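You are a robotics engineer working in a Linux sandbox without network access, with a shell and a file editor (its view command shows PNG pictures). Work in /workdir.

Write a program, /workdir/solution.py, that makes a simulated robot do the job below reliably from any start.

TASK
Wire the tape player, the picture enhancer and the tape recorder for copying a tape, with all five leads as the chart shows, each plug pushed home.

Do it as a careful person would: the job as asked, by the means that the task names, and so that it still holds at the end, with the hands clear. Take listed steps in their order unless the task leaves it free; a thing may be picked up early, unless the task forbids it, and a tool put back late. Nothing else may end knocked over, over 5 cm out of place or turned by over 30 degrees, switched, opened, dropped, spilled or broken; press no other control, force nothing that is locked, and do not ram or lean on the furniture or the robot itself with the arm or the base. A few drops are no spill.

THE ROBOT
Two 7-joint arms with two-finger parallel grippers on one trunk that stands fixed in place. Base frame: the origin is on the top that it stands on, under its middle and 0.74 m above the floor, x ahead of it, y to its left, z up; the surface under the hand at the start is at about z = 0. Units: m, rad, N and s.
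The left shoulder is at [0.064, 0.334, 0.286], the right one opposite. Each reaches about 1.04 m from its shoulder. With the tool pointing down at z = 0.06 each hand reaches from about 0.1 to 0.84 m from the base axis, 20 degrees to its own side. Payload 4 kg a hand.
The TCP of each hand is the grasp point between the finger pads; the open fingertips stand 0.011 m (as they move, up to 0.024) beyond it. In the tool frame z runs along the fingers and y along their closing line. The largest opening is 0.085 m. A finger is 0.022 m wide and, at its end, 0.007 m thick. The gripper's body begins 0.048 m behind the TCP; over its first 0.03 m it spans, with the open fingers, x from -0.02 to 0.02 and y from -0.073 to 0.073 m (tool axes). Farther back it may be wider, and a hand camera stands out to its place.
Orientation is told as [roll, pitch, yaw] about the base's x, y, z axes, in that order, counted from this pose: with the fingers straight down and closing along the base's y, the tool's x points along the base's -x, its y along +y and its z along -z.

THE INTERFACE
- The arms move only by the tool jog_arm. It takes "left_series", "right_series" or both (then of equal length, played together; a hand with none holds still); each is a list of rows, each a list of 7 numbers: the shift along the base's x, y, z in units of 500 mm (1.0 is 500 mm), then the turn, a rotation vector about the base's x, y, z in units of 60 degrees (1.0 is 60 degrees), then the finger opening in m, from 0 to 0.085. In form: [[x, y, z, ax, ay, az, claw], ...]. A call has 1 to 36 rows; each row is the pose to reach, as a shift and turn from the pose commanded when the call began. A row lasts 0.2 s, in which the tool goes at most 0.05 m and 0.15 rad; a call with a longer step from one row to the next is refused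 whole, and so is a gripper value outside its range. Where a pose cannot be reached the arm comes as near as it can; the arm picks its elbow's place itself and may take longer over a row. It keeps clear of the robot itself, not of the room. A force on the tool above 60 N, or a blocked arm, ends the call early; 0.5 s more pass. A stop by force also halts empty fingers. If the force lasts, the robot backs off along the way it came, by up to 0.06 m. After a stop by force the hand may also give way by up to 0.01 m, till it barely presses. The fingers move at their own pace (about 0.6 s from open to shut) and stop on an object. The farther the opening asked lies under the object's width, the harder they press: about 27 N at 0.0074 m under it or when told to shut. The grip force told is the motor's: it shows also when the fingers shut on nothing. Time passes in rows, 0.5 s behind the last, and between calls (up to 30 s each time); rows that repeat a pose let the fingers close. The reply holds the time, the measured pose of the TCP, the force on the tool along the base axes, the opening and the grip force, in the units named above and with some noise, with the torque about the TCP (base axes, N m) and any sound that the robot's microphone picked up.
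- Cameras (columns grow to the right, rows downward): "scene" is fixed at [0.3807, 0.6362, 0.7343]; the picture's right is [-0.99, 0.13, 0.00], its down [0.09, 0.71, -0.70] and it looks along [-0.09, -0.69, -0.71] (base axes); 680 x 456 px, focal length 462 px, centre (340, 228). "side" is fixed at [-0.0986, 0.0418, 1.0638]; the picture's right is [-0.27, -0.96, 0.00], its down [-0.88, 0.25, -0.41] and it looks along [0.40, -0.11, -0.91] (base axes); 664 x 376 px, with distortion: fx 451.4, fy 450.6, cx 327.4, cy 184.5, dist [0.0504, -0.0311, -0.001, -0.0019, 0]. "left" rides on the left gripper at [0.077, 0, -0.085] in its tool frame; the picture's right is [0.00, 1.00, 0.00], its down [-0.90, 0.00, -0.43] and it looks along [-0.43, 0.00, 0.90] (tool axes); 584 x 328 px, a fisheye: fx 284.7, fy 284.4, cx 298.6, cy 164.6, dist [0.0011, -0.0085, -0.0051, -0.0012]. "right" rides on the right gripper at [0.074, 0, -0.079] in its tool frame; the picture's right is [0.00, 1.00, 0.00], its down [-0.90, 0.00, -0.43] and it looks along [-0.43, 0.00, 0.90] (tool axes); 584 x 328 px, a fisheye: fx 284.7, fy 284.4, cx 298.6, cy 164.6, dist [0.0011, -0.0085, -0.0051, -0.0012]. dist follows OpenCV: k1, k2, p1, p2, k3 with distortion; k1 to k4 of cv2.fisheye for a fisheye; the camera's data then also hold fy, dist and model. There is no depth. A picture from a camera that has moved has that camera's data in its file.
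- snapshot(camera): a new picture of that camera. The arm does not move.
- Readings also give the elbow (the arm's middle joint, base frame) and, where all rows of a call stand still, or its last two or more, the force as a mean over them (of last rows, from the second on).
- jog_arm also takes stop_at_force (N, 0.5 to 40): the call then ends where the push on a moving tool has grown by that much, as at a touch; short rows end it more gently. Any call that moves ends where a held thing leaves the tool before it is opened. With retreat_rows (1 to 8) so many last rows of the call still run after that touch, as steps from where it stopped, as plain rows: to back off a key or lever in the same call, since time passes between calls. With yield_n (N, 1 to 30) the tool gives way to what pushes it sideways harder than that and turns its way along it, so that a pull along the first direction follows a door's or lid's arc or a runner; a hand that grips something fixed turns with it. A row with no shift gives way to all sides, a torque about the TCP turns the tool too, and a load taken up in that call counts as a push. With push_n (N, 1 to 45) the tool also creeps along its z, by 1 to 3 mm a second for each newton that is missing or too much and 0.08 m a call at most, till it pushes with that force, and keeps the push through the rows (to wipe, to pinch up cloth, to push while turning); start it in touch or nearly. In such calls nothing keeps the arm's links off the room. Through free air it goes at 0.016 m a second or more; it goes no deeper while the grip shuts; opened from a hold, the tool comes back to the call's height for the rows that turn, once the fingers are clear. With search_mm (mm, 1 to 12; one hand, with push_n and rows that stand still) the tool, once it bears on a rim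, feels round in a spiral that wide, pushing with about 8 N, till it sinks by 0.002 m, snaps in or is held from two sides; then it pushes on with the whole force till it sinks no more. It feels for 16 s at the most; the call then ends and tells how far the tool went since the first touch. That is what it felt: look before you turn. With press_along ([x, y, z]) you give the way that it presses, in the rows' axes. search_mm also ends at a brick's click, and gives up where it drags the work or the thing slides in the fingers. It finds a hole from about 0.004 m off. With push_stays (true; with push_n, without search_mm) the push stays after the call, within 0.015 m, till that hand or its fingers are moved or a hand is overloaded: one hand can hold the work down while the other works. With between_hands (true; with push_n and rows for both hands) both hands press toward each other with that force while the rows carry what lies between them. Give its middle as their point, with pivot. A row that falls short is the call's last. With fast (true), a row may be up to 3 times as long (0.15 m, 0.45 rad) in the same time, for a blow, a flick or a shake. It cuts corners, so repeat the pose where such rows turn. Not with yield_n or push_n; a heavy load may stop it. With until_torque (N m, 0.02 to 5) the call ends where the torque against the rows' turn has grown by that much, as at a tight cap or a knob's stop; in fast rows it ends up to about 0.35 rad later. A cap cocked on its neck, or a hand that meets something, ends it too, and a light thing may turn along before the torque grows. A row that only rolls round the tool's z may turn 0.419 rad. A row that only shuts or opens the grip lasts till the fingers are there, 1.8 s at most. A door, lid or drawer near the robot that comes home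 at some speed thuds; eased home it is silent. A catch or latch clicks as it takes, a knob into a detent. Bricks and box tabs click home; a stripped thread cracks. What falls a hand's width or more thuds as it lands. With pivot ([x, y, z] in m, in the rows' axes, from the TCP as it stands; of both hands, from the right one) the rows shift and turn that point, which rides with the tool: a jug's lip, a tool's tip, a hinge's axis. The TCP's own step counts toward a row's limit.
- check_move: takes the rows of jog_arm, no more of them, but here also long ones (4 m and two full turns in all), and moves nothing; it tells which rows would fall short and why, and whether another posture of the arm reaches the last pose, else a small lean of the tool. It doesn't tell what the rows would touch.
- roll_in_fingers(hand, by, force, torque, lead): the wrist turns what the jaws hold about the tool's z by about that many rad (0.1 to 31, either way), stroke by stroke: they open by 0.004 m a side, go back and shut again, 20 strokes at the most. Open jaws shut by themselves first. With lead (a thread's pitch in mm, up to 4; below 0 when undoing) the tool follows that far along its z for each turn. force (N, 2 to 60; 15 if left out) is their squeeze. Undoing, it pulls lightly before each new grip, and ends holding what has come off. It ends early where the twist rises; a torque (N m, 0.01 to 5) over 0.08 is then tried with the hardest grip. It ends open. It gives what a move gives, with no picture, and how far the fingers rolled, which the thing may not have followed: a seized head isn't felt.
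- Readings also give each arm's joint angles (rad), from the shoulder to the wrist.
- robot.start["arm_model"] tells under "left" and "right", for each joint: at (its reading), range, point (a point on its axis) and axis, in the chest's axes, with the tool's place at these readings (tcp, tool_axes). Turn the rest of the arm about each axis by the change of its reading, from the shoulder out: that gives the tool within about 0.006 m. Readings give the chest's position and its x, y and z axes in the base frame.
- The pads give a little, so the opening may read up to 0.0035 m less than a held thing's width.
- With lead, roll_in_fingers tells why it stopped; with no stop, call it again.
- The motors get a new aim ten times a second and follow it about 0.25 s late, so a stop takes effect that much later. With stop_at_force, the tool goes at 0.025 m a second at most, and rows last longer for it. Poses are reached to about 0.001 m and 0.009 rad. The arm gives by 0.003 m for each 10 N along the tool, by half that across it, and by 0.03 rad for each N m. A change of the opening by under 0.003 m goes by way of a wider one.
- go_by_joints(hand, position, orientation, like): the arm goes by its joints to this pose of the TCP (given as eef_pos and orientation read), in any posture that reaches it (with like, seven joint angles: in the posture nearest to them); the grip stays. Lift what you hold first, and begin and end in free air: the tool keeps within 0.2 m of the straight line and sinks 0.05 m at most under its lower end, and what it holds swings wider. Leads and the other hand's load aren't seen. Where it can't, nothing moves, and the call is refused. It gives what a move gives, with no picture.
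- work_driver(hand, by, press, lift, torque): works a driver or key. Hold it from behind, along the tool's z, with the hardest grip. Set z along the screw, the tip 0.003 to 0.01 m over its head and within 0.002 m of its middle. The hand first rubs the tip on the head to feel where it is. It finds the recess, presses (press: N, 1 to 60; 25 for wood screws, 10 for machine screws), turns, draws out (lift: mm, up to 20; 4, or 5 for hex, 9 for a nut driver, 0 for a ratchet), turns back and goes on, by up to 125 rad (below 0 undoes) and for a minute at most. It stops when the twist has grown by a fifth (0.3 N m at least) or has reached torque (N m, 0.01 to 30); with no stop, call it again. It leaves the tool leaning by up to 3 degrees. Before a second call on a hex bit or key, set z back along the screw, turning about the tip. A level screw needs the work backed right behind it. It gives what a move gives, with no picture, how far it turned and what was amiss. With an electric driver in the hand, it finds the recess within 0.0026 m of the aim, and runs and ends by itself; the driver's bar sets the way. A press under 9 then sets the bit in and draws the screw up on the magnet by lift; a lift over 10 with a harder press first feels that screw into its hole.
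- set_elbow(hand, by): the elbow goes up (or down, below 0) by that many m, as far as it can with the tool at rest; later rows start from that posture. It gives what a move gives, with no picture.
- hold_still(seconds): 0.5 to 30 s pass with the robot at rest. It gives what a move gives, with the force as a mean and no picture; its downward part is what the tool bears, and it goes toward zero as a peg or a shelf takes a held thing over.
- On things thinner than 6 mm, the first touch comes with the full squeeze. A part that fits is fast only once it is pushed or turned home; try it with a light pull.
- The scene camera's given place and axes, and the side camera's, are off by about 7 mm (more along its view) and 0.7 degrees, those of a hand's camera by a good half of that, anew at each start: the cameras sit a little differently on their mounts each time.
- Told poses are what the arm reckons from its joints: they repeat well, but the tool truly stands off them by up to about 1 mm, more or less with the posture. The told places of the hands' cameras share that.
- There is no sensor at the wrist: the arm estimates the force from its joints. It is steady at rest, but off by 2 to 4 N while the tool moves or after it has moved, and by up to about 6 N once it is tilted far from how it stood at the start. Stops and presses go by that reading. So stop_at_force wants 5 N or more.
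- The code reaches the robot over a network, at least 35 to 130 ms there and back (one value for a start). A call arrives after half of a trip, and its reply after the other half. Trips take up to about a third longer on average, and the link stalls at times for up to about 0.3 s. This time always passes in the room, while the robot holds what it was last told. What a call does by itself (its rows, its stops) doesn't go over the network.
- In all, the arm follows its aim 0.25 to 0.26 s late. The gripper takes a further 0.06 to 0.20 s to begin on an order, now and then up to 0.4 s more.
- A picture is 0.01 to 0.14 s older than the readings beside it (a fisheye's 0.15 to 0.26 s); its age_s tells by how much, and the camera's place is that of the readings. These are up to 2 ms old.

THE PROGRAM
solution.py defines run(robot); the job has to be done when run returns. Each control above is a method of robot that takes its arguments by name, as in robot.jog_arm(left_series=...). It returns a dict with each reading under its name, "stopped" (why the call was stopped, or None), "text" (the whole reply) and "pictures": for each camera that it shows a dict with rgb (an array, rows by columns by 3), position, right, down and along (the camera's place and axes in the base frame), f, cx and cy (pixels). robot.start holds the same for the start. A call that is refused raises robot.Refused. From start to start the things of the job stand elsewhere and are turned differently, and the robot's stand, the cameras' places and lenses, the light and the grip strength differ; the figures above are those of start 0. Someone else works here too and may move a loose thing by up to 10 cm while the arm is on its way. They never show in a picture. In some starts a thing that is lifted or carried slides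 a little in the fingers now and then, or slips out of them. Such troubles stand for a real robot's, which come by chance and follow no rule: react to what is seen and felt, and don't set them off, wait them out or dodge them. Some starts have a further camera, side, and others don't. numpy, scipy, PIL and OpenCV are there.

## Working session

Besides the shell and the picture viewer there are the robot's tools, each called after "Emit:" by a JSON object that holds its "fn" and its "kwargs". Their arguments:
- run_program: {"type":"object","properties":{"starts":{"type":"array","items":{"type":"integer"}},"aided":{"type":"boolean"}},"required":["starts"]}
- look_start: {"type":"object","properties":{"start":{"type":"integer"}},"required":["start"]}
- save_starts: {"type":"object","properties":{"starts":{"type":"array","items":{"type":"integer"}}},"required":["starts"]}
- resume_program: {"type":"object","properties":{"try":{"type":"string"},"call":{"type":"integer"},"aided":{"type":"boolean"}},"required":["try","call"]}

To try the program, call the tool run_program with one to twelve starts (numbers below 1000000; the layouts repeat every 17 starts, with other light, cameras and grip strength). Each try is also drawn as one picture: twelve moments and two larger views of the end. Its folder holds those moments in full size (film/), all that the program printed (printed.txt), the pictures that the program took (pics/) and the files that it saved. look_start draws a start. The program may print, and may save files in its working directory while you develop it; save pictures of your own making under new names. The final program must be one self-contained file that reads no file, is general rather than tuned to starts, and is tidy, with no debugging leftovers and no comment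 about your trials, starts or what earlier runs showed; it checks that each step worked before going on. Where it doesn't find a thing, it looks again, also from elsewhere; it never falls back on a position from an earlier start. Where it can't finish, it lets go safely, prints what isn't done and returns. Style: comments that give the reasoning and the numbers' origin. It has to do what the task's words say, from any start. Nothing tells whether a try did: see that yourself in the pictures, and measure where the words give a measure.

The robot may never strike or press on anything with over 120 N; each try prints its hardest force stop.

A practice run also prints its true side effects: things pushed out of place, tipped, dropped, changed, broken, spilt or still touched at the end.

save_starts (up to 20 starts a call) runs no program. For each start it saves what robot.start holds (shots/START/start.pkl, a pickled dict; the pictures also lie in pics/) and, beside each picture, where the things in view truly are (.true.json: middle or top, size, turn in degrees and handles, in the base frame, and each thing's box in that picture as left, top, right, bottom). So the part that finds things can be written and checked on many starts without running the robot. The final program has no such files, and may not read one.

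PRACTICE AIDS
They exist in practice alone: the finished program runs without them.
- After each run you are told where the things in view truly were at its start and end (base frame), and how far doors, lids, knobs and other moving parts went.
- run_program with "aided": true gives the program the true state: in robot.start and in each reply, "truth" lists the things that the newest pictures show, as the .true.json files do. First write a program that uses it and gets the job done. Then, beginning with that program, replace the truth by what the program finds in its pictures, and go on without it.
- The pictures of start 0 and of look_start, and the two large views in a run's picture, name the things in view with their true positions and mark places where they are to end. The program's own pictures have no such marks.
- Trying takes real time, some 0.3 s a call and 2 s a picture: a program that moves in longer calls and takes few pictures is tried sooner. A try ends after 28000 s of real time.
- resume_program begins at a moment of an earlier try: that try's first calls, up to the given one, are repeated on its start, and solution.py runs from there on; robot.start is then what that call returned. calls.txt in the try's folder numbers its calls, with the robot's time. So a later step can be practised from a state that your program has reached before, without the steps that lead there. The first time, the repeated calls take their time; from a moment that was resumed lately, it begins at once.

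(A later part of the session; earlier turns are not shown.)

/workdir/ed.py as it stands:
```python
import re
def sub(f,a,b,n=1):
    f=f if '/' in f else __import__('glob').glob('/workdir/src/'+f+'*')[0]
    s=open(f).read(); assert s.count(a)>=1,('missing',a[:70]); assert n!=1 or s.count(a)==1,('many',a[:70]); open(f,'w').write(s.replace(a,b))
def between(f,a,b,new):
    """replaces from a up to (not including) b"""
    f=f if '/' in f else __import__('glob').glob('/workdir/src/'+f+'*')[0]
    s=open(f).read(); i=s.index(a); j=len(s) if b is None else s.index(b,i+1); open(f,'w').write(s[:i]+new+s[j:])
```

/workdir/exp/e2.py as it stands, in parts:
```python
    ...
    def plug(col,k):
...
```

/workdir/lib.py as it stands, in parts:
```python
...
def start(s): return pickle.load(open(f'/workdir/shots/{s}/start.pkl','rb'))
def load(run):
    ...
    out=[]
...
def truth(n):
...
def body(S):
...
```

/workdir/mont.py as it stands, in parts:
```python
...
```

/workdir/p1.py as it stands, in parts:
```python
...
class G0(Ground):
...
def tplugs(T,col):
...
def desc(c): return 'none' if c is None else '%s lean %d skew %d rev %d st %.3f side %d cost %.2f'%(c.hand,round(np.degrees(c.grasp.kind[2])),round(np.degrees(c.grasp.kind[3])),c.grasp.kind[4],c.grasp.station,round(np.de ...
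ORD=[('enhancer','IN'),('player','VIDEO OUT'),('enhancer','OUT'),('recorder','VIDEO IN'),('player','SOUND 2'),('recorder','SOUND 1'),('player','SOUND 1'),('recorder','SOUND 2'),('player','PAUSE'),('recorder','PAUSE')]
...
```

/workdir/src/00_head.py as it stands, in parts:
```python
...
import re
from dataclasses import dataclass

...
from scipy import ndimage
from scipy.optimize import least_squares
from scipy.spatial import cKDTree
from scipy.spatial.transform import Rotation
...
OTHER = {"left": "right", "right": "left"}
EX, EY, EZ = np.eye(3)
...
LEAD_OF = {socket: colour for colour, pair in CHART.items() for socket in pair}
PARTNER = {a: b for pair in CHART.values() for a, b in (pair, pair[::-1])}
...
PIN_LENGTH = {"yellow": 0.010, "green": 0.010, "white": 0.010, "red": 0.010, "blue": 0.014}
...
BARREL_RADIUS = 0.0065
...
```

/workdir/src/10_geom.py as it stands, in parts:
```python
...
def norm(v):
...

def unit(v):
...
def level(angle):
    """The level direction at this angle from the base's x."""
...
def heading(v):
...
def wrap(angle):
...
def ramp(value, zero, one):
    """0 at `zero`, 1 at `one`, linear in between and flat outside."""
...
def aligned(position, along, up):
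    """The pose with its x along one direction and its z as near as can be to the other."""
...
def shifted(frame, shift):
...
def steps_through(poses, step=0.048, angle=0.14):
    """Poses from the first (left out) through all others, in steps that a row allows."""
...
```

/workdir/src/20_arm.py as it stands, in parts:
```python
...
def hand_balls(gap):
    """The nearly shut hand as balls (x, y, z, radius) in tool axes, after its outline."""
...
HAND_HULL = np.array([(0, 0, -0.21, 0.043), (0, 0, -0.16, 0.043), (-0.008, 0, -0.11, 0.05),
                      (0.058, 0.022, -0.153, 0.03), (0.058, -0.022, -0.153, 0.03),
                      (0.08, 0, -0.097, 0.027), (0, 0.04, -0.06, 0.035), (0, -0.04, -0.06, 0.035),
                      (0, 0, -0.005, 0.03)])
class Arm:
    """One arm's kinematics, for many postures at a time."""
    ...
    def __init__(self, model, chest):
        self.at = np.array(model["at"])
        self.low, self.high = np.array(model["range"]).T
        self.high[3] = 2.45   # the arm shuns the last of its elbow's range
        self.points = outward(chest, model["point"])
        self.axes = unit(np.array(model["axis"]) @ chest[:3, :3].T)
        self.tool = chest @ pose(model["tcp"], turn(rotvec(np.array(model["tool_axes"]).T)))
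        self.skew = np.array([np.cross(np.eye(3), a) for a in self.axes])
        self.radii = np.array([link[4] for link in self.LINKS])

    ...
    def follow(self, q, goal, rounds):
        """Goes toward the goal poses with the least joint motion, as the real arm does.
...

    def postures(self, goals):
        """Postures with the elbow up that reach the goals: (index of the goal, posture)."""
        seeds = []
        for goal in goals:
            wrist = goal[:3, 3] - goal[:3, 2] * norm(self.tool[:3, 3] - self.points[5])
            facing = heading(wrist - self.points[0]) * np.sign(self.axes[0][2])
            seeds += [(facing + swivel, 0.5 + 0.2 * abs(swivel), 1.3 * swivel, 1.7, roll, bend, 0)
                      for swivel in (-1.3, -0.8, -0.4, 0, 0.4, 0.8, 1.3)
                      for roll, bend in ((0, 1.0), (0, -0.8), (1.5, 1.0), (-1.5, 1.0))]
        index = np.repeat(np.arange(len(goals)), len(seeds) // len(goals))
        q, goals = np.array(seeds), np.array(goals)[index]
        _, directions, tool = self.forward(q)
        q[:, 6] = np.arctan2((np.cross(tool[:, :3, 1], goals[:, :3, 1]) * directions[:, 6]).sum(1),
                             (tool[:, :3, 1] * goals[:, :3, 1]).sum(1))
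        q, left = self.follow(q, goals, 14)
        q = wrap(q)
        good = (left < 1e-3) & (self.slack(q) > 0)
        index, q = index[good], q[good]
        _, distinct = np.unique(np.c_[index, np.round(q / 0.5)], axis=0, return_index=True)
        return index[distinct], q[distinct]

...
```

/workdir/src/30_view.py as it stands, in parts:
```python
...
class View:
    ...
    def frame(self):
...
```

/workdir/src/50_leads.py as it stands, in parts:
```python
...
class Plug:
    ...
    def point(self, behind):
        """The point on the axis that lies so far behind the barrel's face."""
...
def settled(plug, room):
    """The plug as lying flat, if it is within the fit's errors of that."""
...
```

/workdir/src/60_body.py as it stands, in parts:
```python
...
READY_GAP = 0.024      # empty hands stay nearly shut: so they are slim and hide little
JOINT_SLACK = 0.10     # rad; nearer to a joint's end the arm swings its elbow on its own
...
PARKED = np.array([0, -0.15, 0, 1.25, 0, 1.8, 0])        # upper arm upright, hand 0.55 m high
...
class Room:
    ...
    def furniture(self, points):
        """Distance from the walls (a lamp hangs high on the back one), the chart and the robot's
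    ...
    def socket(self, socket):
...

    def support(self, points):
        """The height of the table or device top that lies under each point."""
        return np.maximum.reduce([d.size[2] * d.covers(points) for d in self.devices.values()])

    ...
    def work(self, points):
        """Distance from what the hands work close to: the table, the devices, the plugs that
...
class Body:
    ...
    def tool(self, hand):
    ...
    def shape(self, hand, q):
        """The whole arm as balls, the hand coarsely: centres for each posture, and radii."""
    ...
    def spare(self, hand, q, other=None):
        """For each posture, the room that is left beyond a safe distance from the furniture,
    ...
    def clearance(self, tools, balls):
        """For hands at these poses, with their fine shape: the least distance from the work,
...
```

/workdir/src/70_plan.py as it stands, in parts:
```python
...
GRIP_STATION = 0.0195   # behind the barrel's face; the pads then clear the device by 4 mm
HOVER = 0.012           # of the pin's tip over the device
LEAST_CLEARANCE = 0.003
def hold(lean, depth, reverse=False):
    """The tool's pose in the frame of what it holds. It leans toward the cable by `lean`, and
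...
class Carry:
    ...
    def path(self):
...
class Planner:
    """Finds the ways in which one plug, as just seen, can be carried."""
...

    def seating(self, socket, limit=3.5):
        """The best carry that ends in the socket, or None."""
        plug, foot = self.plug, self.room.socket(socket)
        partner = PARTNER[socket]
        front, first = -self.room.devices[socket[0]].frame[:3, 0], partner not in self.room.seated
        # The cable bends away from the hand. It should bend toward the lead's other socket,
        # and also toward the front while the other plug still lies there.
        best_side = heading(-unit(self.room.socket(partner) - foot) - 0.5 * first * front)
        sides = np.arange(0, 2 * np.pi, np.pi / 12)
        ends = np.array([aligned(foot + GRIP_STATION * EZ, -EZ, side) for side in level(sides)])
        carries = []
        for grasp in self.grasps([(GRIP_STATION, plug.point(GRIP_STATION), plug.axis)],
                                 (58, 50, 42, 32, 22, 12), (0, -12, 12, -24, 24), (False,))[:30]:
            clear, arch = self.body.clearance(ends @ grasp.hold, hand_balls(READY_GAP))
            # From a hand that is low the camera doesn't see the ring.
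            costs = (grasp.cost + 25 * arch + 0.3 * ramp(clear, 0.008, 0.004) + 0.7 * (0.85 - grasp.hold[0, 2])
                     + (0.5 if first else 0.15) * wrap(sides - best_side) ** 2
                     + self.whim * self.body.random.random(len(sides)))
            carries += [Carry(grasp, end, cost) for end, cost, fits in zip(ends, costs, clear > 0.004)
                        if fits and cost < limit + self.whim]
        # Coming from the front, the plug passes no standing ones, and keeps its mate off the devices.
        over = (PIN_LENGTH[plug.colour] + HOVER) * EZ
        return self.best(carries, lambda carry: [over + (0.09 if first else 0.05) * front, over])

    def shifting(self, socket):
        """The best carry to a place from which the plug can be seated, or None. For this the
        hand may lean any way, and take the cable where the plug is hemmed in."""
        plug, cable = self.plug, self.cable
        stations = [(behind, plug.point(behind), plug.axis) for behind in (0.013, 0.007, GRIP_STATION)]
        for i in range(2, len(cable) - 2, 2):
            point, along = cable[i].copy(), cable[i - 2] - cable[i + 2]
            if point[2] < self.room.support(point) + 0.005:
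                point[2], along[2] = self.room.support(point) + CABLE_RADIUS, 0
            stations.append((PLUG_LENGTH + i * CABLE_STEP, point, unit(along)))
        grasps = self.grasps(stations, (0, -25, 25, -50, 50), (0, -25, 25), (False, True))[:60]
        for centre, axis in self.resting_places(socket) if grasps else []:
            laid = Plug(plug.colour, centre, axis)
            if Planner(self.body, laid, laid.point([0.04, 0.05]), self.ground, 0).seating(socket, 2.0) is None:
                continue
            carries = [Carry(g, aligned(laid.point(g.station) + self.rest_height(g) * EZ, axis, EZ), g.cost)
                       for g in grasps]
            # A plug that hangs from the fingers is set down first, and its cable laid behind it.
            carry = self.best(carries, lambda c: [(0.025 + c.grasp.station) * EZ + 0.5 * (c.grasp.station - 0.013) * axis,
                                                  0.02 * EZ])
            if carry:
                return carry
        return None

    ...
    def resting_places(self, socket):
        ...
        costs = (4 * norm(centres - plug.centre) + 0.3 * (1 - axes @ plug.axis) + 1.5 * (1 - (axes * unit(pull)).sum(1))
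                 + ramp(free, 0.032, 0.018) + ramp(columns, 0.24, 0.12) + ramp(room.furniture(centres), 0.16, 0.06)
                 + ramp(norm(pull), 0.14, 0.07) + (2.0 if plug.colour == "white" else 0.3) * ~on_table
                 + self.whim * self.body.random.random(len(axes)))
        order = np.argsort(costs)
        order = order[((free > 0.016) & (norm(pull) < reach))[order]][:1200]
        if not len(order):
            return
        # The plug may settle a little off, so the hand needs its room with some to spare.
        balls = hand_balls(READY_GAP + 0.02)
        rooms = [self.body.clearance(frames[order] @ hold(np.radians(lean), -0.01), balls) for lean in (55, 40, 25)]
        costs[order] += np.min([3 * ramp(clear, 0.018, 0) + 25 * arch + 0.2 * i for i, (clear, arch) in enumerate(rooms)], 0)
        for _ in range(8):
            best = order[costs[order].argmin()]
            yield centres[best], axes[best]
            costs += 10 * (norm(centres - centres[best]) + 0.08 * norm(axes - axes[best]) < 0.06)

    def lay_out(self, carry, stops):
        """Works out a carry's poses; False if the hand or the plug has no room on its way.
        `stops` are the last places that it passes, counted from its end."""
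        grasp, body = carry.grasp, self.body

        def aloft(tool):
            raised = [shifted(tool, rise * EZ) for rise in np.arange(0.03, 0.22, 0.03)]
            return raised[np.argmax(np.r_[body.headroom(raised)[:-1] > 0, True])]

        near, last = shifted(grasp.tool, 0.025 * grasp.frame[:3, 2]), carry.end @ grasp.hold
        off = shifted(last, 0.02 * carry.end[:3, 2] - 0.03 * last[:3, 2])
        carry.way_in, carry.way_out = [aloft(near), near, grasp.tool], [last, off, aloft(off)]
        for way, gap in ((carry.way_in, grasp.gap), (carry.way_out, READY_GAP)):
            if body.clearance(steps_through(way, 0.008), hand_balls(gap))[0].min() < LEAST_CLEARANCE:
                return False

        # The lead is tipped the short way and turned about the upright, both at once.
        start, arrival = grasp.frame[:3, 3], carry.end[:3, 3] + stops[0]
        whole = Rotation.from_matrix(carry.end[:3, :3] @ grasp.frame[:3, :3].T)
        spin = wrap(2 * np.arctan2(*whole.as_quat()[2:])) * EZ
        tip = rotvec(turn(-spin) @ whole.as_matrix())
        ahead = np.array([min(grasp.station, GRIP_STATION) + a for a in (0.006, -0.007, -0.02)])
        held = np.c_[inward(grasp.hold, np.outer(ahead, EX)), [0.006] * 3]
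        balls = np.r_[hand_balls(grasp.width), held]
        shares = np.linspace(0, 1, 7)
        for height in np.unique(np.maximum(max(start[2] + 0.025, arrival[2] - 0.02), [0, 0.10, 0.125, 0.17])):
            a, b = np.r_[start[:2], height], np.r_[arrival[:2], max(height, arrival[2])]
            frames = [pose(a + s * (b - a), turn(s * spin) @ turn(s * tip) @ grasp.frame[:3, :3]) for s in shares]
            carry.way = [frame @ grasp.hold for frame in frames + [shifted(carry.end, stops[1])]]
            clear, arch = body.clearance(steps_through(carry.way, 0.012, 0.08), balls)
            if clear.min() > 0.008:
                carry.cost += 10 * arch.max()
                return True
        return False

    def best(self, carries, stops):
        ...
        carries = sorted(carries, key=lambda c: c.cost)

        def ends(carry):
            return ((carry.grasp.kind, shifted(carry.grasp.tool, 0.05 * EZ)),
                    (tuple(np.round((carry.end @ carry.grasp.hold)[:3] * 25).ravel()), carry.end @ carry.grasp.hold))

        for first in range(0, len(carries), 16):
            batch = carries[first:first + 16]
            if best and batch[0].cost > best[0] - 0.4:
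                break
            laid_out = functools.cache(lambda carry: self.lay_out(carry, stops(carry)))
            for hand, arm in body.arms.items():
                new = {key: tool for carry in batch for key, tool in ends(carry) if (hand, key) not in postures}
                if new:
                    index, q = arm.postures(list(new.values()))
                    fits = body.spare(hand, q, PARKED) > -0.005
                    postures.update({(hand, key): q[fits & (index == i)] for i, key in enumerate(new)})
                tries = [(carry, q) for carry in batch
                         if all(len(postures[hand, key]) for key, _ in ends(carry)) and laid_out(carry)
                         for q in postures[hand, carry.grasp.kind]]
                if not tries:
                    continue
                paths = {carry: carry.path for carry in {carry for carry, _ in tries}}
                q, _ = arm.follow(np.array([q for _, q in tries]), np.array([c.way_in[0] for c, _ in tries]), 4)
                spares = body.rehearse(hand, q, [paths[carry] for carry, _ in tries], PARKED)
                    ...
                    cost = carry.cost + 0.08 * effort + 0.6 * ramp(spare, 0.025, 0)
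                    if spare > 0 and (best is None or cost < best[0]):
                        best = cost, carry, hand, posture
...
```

```bash
cd /workdir && cat > p2.py <<'E'
from p1 import *
import collections
def terms(self,hand,q,other):
    centres, radii = self.shape(hand, q)
    links, column = len(Arm.LINKS), Arm.COLUMN
    rival, _ = self.shape(OTHER[hand], other[None])
    moving, size = centres[:, column:], radii[column:]
    between = norm(moving[:,:,None]-rival[0]) - size[:, None] - radii
    own = (norm(centres[:, links - 2:, None] - centres[:, None, :column + 2]) - radii[links - 2:, None] - radii[:column + 2])
    for d in (between, own): d[:, -len(HAND_HULL):, :3] += 0.03
    a=self.arms[hand]; sl=np.minimum(q-a.low,a.high-q)[0]
    T={'furn':((self.room.furniture(moving) - size).min(1) - 0.018)[0],'work':((self.room.work(centres[:, column:links]) - radii[column:links]).min(1) - 0.008)[0],'between%d-%d'%np.unravel_index(between[0].argmin(),between[0].shape):between.min()-0.025,'own':own.min()-0.02,'j%d'%(sl.argmin()+1):0.2*(sl.min()-JOINT_SLACK)}
    k=min(T,key=T.get); return k,T[k]
def explain(pl,carries,stops,top=200):
    b=pl.body; C=collections.Counter(); print(len(carries),'carries', len({c.grasp.kind for c in carries}),'grasps')
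    for c in sorted(carries,key=lambda c:c.cost)[:top:max(1,top//30)]:
        if not pl.lay_out(c,stops(c)): C['layout']+=1; continue
        for h,arm in b.arms.items():
            i,q=arm.postures([shifted(c.grasp.tool,0.05*EZ),c.end@c.grasp.hold])
            if not (i==0).any(): C[h+' no grasp ik']+=1; continue
            if not (i==1).any(): C[h+' no end ik']+=1; continue
            res=[]
            for qq in q[i==0]:
                qq=arm.follow(qq[None],c.way_in[0],4)[0]; w=('',1,0); P=c.path
                for k,p in enumerate(P):
                    qq,left=arm.follow(qq,p,2); t=terms(b,h,qq,PARKED) if left[0]<0.003 else ('lost',-1)
                    if t[1]<w[1]: w=(*t,k/len(P))
                res.append(w)
            w=max(res,key=lambda r:r[1]); C['%s %s %.2f at %.1f'%(h,w[0],w[1],w[2])]+=1
    print(C.most_common(12))
if __name__=='__main__':
    s=int(sys.argv[1]); k=int(sys.argv[2]); b=body(start(s)); T=truth(s)
    for so in ORD[:k]: b.room.seated[so]=unit(b.room.socket(PARTNER[so])-b.room.socket(so))
    so=ORD[k]; col=LEAD_OF[so]; way=unit(b.room.socket(PARTNER[so])-b.room.socket(so)); print(so,b.room.socket(so))
    p=settled([p for p in tplugs(T,col) if p.axis[1]*way[1]<0][0],b.room)
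    pl=Planner(b,p,p.point(0.038+np.arange(20)*0.006)*[1,1,0]+[0,0,p.centre[2]-0.0045],G0(T,p,b.room),0)
    old=Planner.best
    def best(self,carries,stops):
        r=old(self,carries,stops); print('plug',self.plug.centre,self.plug.axis,desc(r))
        if r is None: explain(self,carries,stops)
        return r
    Planner.best=best
    pl.seating(so) or pl.shifting(so)
E
export OMP_NUM_THREADS=1 OPENBLAS_NUM_THREADS=1; (python3 p2.py 2 4 > tmp/o1 2>&1 & python3 p2.py 0 5 > tmp/o2 2>&1; wait); head -12 tmp/o1 tmp/o2
```

```text
==> tmp/o1 <==
('player', 'SOUND 2') [0.3565 0.2287 0.075 ]
plug [0.215  0.414  0.0065] [-0.0872  0.9962  0.    ] none
247 carries 28 grasps
[('right no end ik', 23), ('left no grasp ik', 22), ('left no end ik', 3), ('layout', 3), ('right lost -1.00 at 1.0', 2), ('right between10-5 -0.11 at 0.8', 2), ('left j7 -0.26 at 0.9', 1), ('left j4 -0.03 at 0.5', 1), ('left j7 -0.12 at 1.0', 1), ('left j7 -0.41 at 0.9', 1), ('left furn -0.07 at 0.9', 1), ('left furn -0.11 at 0.9', 1)]
plug [0.242  0.495  0.0065] [0. 1. 0.] none
157 carries 24 grasps
[('left no grasp ik', 22), ('right no end ik', 17), ('layout', 5), ('right lost -1.00 at 0.9', 2), ('right lost -1.00 at 1.0', 2), ('right between10-6 -0.08 at 0.7', 1)]
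plug [0.242  0.4545 0.0065] [0.3827 0.9239 0.    ] none
108 carries 20 grasps
[('left no grasp ik', 15), ('right no end ik', 10), ('layout', 3), ('right lost -1.00 at 0.3', 1), ('right lost -1.00 at 1.0', 1), ('right between10-5 -0.11 at 0.8', 1), ('right between10-6 -0.08 at 0.7', 1), ('right between10-5 -0.06 at 0.8', 1)]
plug [0.188  0.5355 0.0065] [0. 1. 0.] none
144 carries 23 grasps

==> tmp/o2 <==
('recorder', 'SOUND 1') [ 0.3587 -0.318   0.075 ]
plug [ 0.196  -0.389   0.0065] [-0.1219 -0.9925 -0.    ] none
249 carries 27 grasps
[('left no end ik', 28), ('right no grasp ik', 14), ('right no end ik', 6), ('layout', 3), ('right j4 -0.06 at 0.4', 2), ('right j4 -0.05 at 0.4', 2), ('right j4 -0.05 at 0.5', 2), ('right j4 -0.06 at 0.8', 1), ('right furn -0.08 at 0.9', 1), ('right furn -0.06 at 1.0', 1), ('right furn -0.08 at 1.0', 1), ('right furn -0.11 at 0.9', 1)]
plug [ 0.2635 -0.4565  0.0065] [ 0.3827 -0.9239  0.    ] none
135 carries 19 grasps
[('right no grasp ik', 22), ('left no end ik', 20), ('left no grasp ik', 1), ('layout', 1), ('left lost -1.00 at 0.5', 1)]
plug [ 0.223  -0.5105  0.0065] [-0. -1.  0.] none
196 carries 26 grasps
[('left no end ik', 29), ('right no grasp ik', 25), ('layout', 2), ('right j4 -0.04 at 0.4', 1), ('right j7 -0.25 at 0.9', 1), ('right j4 -0.03 at 0.5', 1), ('right j7 -0.20 at 0.9', 1), ('right j7 -0.15 at 1.0', 1), ('right j7 -0.46 at 0.9', 1), ('left lost -1.00 at 0.3', 1), ('left lost -1.00 at 0.1', 1)]
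plug [ 0.223  -0.443   0.0065] [-0. -1.  0.] none
218 carries 28 grasps
```

```bash
cd /workdir && cat > tmp/q.py <<'E'
import sys; sys.path.insert(0,'/workdir')
from lib import *
S=start(0); print(S['arm_model']['left']['range'])
for run in (4,5,6,7):
    L=load(run)
    for x in L[1:]:
        if not isinstance(x,tuple) or len(x)!=4: continue
        name,n,kw,r=x
        if name=='go_by_joints': print(run,n,np.array(kw.get('like',0)).round(2),r[kw['hand']+'_joint angles'],r['stopped'])
E
python3 tmp/q.py; grep -n "right 0" runs/007_start0/printed.txt | sed 's/row [0-9, ]*/row /' | cut -c1-200;  grep -n -i "refus\|Error" runs/00[2-6]*/printed.txt | cut -c1-300; grep -ho " q \[[^]]*\]" runs/00[2-3]*/printed.txt | awk -F, '$4>2.2' | head
```

```text
[[-3.05433, 3.05433], [-2.19911, 2.19911], [-3.05433, 3.05433], [0.03491, 2.53073], [-3.05433, 3.05433], [-2.04204, 2.04204], [-3.05433, 3.05433]]
5 1 [ 0.   -0.15  0.    1.25  0.    1.8   2.  ] [-0.037, -0.154, -0.028, 1.251, -0.005, 1.798, 2.004] None
5 2 [-0.42  0.85 -1.2   1.52  0.61  1.45  2.17] [-0.41, 0.838, -1.183, 1.522, 0.593, 1.443, 2.185] None
5 5 [-0.4   0.72 -1.25  1.27  0.49  1.73  2.25] [-0.393, 0.712, -1.239, 1.269, 0.485, 1.733, 2.257] None
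5 6 [ 0.63  0.75 -0.34  1.53  0.7   1.43 -2.85] [0.667, 0.74, -0.276, 1.538, 0.672, 1.405, -2.824] None
5 9 [-0.2   0.34  0.19  2.11 -0.88  0.97 -0.51] [-0.225, 0.344, 0.147, 2.108, -0.867, 0.958, -0.527] None
5 12 [ 0.19  0.42 -0.11  1.99 -0.02  1.08  0.12] [0.168, 0.421, -0.143, 1.99, -0.014, 1.079, 0.106] None
5 13 [ 0.61  0.49 -0.38  1.87  0.82  1.2   0.77] [0.614, 0.494, -0.365, 1.873, 0.817, 1.197, 0.763] None
5 16 [ 0.   -0.15  0.    1.25  0.    1.8   0.76] [0.042, -0.152, 0.033, 1.251, 0.005, 1.801, 0.752] None
5 17 [ 0.09  0.54 -0.1   1.53 -0.03  1.29  2.83] [0.094, 0.546, -0.105, 1.525, -0.023, 1.29, 2.817] None
5 20 [ 0.96  0.71  0.28  1.59  0.4   1.22 -2.54] [0.97, 0.714, 0.307, 1.585, 0.375, 1.216, -2.52] None
5 23 [ 0.33  0.52  0.99  2.08 -1.06  1.32 -0.26] [0.304, 0.499, 0.949, 2.079, -1.047, 1.295, -0.278] None
5 26 [ 0.67  0.47  0.62  2.01 -0.22  1.13  0.38] [0.668, 0.473, 0.625, 2.005, -0.227, 1.133, 0.391] None
5 27 [1.03 0.44 0.29 1.93 0.6  0.97 1.04] [1.019, 0.442, 0.276, 1.927, 0.6, 0.977, 1.037] None
5 32 [ 1.28  0.69  0.97  2.09  0.45  1.11 -2.22] [1.286, 0.691, 0.983, 2.086, 0.45, 1.108, -2.21] None
5 33 [ 1.17  0.98  0.81  2.13  0.32  0.84 -2.33] [1.18, 0.993, 0.827, 2.126, 0.304, 0.836, -2.316] None
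5 51 [ 0.35  0.09  0.07  1.7  -0.86  1.13 -0.2 ] [0.342, 0.089, 0.061, 1.707, -0.855, 1.121, -0.201] None
5 52 [ 0.65  0.33  0.11  2.16 -1.72  0.45 -1.15] [0.621, 0.333, 0.068, 2.159, -1.723, 0.445, -1.141] None
7 2 [ 0.   -0.15  0.    1.25  0.    1.8  -2.  ] [0.023, -0.152, 0.016, 1.251, 0.005, 1.799, -2.005] None
7 3 [ 1.68  1.03  1.31  1.03 -1.21  1.45  0.88] [1.658, 0.995, 1.216, 1.023, -1.129, 1.407, 0.862] None
7 16 [ 1.14 -0.09  0.75  1.6   0.45  1.8   0.9 ] [1.155, -0.091, 0.764, 1.595, 0.452, 1.801, 0.901] None
7 17 [ 0.   -0.15  0.    1.25  0.    1.8   0.86] [0.023, -0.147, 0.017, 1.244, 0.003, 1.805, 0.857] None
7 19 [-1.17  0.19 -1.71  2.24  0.49  1.14 -2.39] [-1.189, 0.178, -1.712, 2.243, 0.478, 1.138, -2.36] None
17:right 0.01 -90 0 1 fine 0.153 open 0.143 hull 0.145  row 
18:right 0.01 -90 30 5 fine 0.133 open 0.123 hull 0.125  row 
19:right 0.01 -90 55 22 fine 0.051 open 0.041 hull 0.042  row (row 23: the arm would meet the robot's body; 
20:right 0.01 -135 20 15 fine 0.106 open 0.105 hull 0.106  row (row 16: joint 4, 
21:right 0.01 -180 0 1 fine 0.114 open 0.114 hull 0.113  row 
22:right 0.01 -45 30 0 fine 0.126 open 0.126 hull 0.126  row 
23:right 0.12 -90 0 12 fine 0.098 open 0.088 hull 0.09  row (row 1
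24:right 0.12 -90 30 16 fine 0.079 open 0.068 hull 0.07  row (row 17: joint 4, 7 at
25:right 0.12 -90 55 22 fine 0.051 open 0.041 hull 0.042  row (row 23: the arm would meet the robot's body; 
26:right 0.12 -135 20 26 fine 0.051 open 0.051 hull 0.052  row (row 27: the arm would meet the robot's body; short by 0.005 m
27:right 0.12 -180 0 12 fine 0.059 open 0.059 hull 0.058  row (row 1
28:right 0.12 -45 30 0 fine 0.126 open 0.126 hull 0.126  row 
runs/004_start12/printed.txt:11:ValueError: attempt to get argmin of an empty sequence
 q [-0.489, 1.068, -1.501, 2.529, 1.874, 1.419, 1.005]
```

```bash
cd /workdir && cat > tmp/e.py <<'E'
import sys; sys.path.insert(0,'/workdir')
from ed import *
sub('20','''        self.high[3] = 2.45   # the arm shuns the last of its elbow's range
''','')
sub('20','''    def postures(self, goals):''','''    def wrist(self, tools):
        return tools[..., :3, 3] - tools[..., :3, 2] * norm(self.tool[:3, 3] - self.points[5])

    def span(self, tools):
        """From the shoulder to the wrist; the elbow's range allows 0.28 to 0.73 m."""
        return norm(self.wrist(np.asarray(tools)) - self.points[1])

    def postures(self, goals):''')
sub('20','''            wrist = goal[:3, 3] - goal[:3, 2] * norm(self.tool[:3, 3] - self.points[5])
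            facing = heading(wrist - self.points[0])''','''            facing = heading(self.wrist(goal) - self.points[0])''')
sub('00','from dataclasses import dataclass','from dataclasses import dataclass, replace')
sub('00','from scipy.optimize import least_squares\n','')
between('70','    def seating(self','    def shifting(self','''    def ends(self, socket, held):
        """The frames in which a plug that is held so can stand in the socket, and their costs."""
        foot, partner = self.room.socket(socket), PARTNER[socket]
        first = partner not in self.room.seated
        # The cable bends away from the hand. It should bend toward the lead's other socket,
        # and also toward the front while the other plug still lies there.
        best_side = heading(unit(foot - self.room.socket(partner)) - 0.5 * first * self.room.front(socket))
        sides = np.arange(0, 2 * np.pi, np.pi / 12)
        ends = np.array([aligned(foot + GRIP_STATION * EZ, -EZ, side) for side in level(sides)])
        clear, arch = self.body.clearance(ends @ held, hand_balls(READY_GAP))
        # From a hand that is low the camera doesn't see the ring.
        costs = (25 * arch + 0.3 * ramp(clear, 0.008, 0.004) + 0.7 * (0.85 - held[0, 2])
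                 + (0.5 if first else 0.15) * wrap(sides - best_side) ** 2
                 + self.whim * self.body.random.random(len(sides)))
        return ends[clear > 0.004], costs[clear > 0.004]

    def seating(self, socket, limit=3.5):
        """The best carry that ends in the socket, or None."""
        plug = self.plug
        grasps = self.grasps([(GRIP_STATION, plug.point(GRIP_STATION), plug.axis)],
                             (58, 50, 42, 32, 22, 12), (0, -12, 12, -24, 24), (False,))
        carries = [Carry(grasp, end, grasp.cost + cost) for grasp in grasps[:30]
                   for end, cost in zip(*self.ends(socket, grasp.hold)) if grasp.cost + cost < limit + self.whim]
        # Coming from the front, the plug passes no standing ones, and keeps its mate off the devices.
        over = (PIN_LENGTH[plug.colour] + HOVER) * EZ
        before = (0.05 if PARTNER[socket] in self.room.seated else 0.09) * self.room.front(socket)
        return self.best(carries, lambda carry: [over + before, over])

''')
between('70','''        # The plug may settle a little off''','''        for _ in range(8):''','''        costs[order] += np.min([self.drawback(socket, frames[order], lean) for lean in np.radians((55, 40, 25))], 0)
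''')
sub('70','''    def lay_out(self, carry, stops):
        """Works out a carry's poses; False if the hand or the plug has no room on its way.
        `stops` are the last places that it passes, counted from its end."""
        grasp, body = carry.grasp, self.body
''','''    def drawback(self, socket, frames, lean):
        """A quick estimate of what it costs to seat plugs that lie in these frames."""
        body, held = self.body, hold(lean, BARREL_RADIUS)
        ends, end_costs = self.ends(socket, held)
        # The plug may settle a little off, so the hand needs its room with some to spare.
        tools = frames @ hold(lean, -0.01)
        clear, arch = body.clearance(tools, hand_balls(READY_GAP + 0.02))
        reach = np.full(len(frames), 9.0)
        for hand, arm in body.arms.items() if len(ends) else []:
            index, q = arm.postures(ends @ held)
            wrists, span = arm.wrist(tools), arm.span(tools)
            free = np.minimum(norm((wrists - body.arms[OTHER[hand]].points[0])[:, :2]) - 0.07, self.room.furniture(wrists))
            reach = np.minimum(reach, end_costs[index[body.spare(hand, q, PARKED) > 0.005]].min(initial=9)
                               + 3 * (ramp(span, 0.33, 0.28) + ramp(span, 0.66, 0.72) + ramp(free, 0.12, 0.07)))
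        return 3 * ramp(clear, 0.018, 0) + 25 * arch + reach

    def lay_out(self, carry, hand, stops):
        """The carry with its poses for this hand; None if there is no room on the way.
        `stops` are the last places that it passes, counted from its end."""
        carry, grasp, body = replace(carry, hand=hand), carry.grasp, self.body
''')
sub('70','''< LEAST_CLEARANCE:
                return False''','''< LEAST_CLEARANCE:
                return None''')
sub('70','[0, 0.10, 0.125, 0.17]','[0, 0.10, 0.125, 0.16, 0.19]')
between('70','''            clear, arch = body.clearance(steps_through(carry.way''','''    def best(self''','''            if body.arms[hand].span(carry.way).min() < 0.285:
                continue
            clear, arch = body.clearance(steps_through(carry.way, 0.012, 0.08), balls)
            if clear.min() > 0.008:
                carry.cost += 10 * arch.max() + 5 * max(height - 0.125, 0)
                return carry
        return None

''')
sub('70','''            laid_out = functools.cache(lambda carry: self.lay_out(carry, stops(carry)))
''','')
between('70','''                tries = [(carry, q) for carry in batch''','''                if not tries''','''                laid_out = [self.lay_out(carry, hand, stops(carry)) for carry in batch
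                            if all(len(postures[hand, key]) for key, _ in ends(carry))]
                tries = [(carry, q) for carry in laid_out if carry for q in postures[hand, carry.grasp.kind]]
''')
between('70','''                    if spare > 0 and (best is None''',None,'''                    if spare > 0 and (best is None or cost < best.cost):
                        best = replace(carry, cost=cost, posture=posture)
        return best
''')
sub('70','best[0] - 0.4','best.cost - 0.4')
sub('60','''    def support(self''','''    def front(self, socket):
        return -self.devices[socket[0]].frame[:3, 0]

    def support(self''')
sub('/workdir/p2.py','''        if not pl.lay_out(c,stops(c)): C['layout']+=1; continue
        for h,arm in b.arms.items():
''','''        c0=c
        for h,arm in b.arms.items():
            c=pl.lay_out(c0,h,stops(c0))
            if not c: C[h+' layout']+=1; continue
''')
E
python3 tmp/e.py; export OMP_NUM_THREADS=1 OPENBLAS_NUM_THREADS=1; (python3 p1.py 0 1 3 4 5 6 7 8 > tmp/o1 2>&1 & python3 p1.py 2 9 10 11 12 13 14 15 16 > tmp/o2 2>&1; wait); cat tmp/o1 tmp/o2 | wc -l;  cat tmp/o1 tmp/o2 | grep -c SHIFT; cat tmp/o1 tmp/o2 | grep "SHIFT none\|Error\|line"; grep "^[02] " tmp/o1 tmp/o2 | grep SHIFT
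```

```text
169
37
8 green recorder [ 0.38 -0.34  0.01] -91: none 0.1s  SHIFT none 3.6s
12 green enhancer [ 0.39 -0.01  0.01] 93: none 0.1s  SHIFT none 0.1s
15 yellow enhancer [0.33 0.01 0.01] -83: none 0.1s  SHIFT none 0.1s
16 white recorder [ 0.39 -0.21  0.01] -93: none 0.1s  SHIFT none 0.1s
tmp/o1:0 green enhancer [ 0.27 -0.18  0.01] 102: none 0.1s  SHIFT right lean -25 skew 0 rev 1 st 0.007 side 90 cost 0.54 to [0.23 0.04 0.01] 1.3s
tmp/o1:0 green recorder [ 0.37 -0.51  0.01] -68: none 0.1s  SHIFT right lean 0 skew 0 rev 0 st 0.007 side -67 cost 0.58 to [ 0.42 -0.37  0.08] 0.8s
tmp/o1:0 red recorder [ 0.16 -0.4   0.01] -97: none 1.1s  SHIFT right lean 50 skew -25 rev 0 st 0.086 side -113 cost 2.44 to [ 0.22 -0.3   0.01] 3.1s
tmp/o1:0 blue recorder [ 0.2  -0.57  0.01] -83: none 0.7s  SHIFT left lean 50 skew -25 rev 0 st 0.007 side -90 cost 1.01 to [ 0.22 -0.33  0.01] 2.5s
tmp/o2:2 yellow enhancer [0.31 0.04 0.01] -80: none 0.1s  SHIFT right lean -25 skew -25 rev 1 st 0.086 side -90 cost 2.63 to [0.25 0.08 0.01] 0.7s
tmp/o2:2 yellow player [0.27 0.39 0.01] 99: none 0.1s  SHIFT left lean -50 skew 0 rev 1 st 0.007 side 90 cost 0.24 to [0.39 0.3  0.08] 1.4s
tmp/o2:2 blue player [0.14 0.43 0.01] 100: none 0.3s  SHIFT left lean -50 skew 0 rev 1 st 0.007 side 135 cost 0.31 to [0.18 0.54 0.01] 2.3s
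tmp/o2:2 blue recorder [ 0.17 -0.38  0.01] -87: none 1.1s  SHIFT left lean 50 skew 0 rev 0 st 0.134 side -90 cost 2.08 to [ 0.24 -0.19  0.01] 3.8s
```

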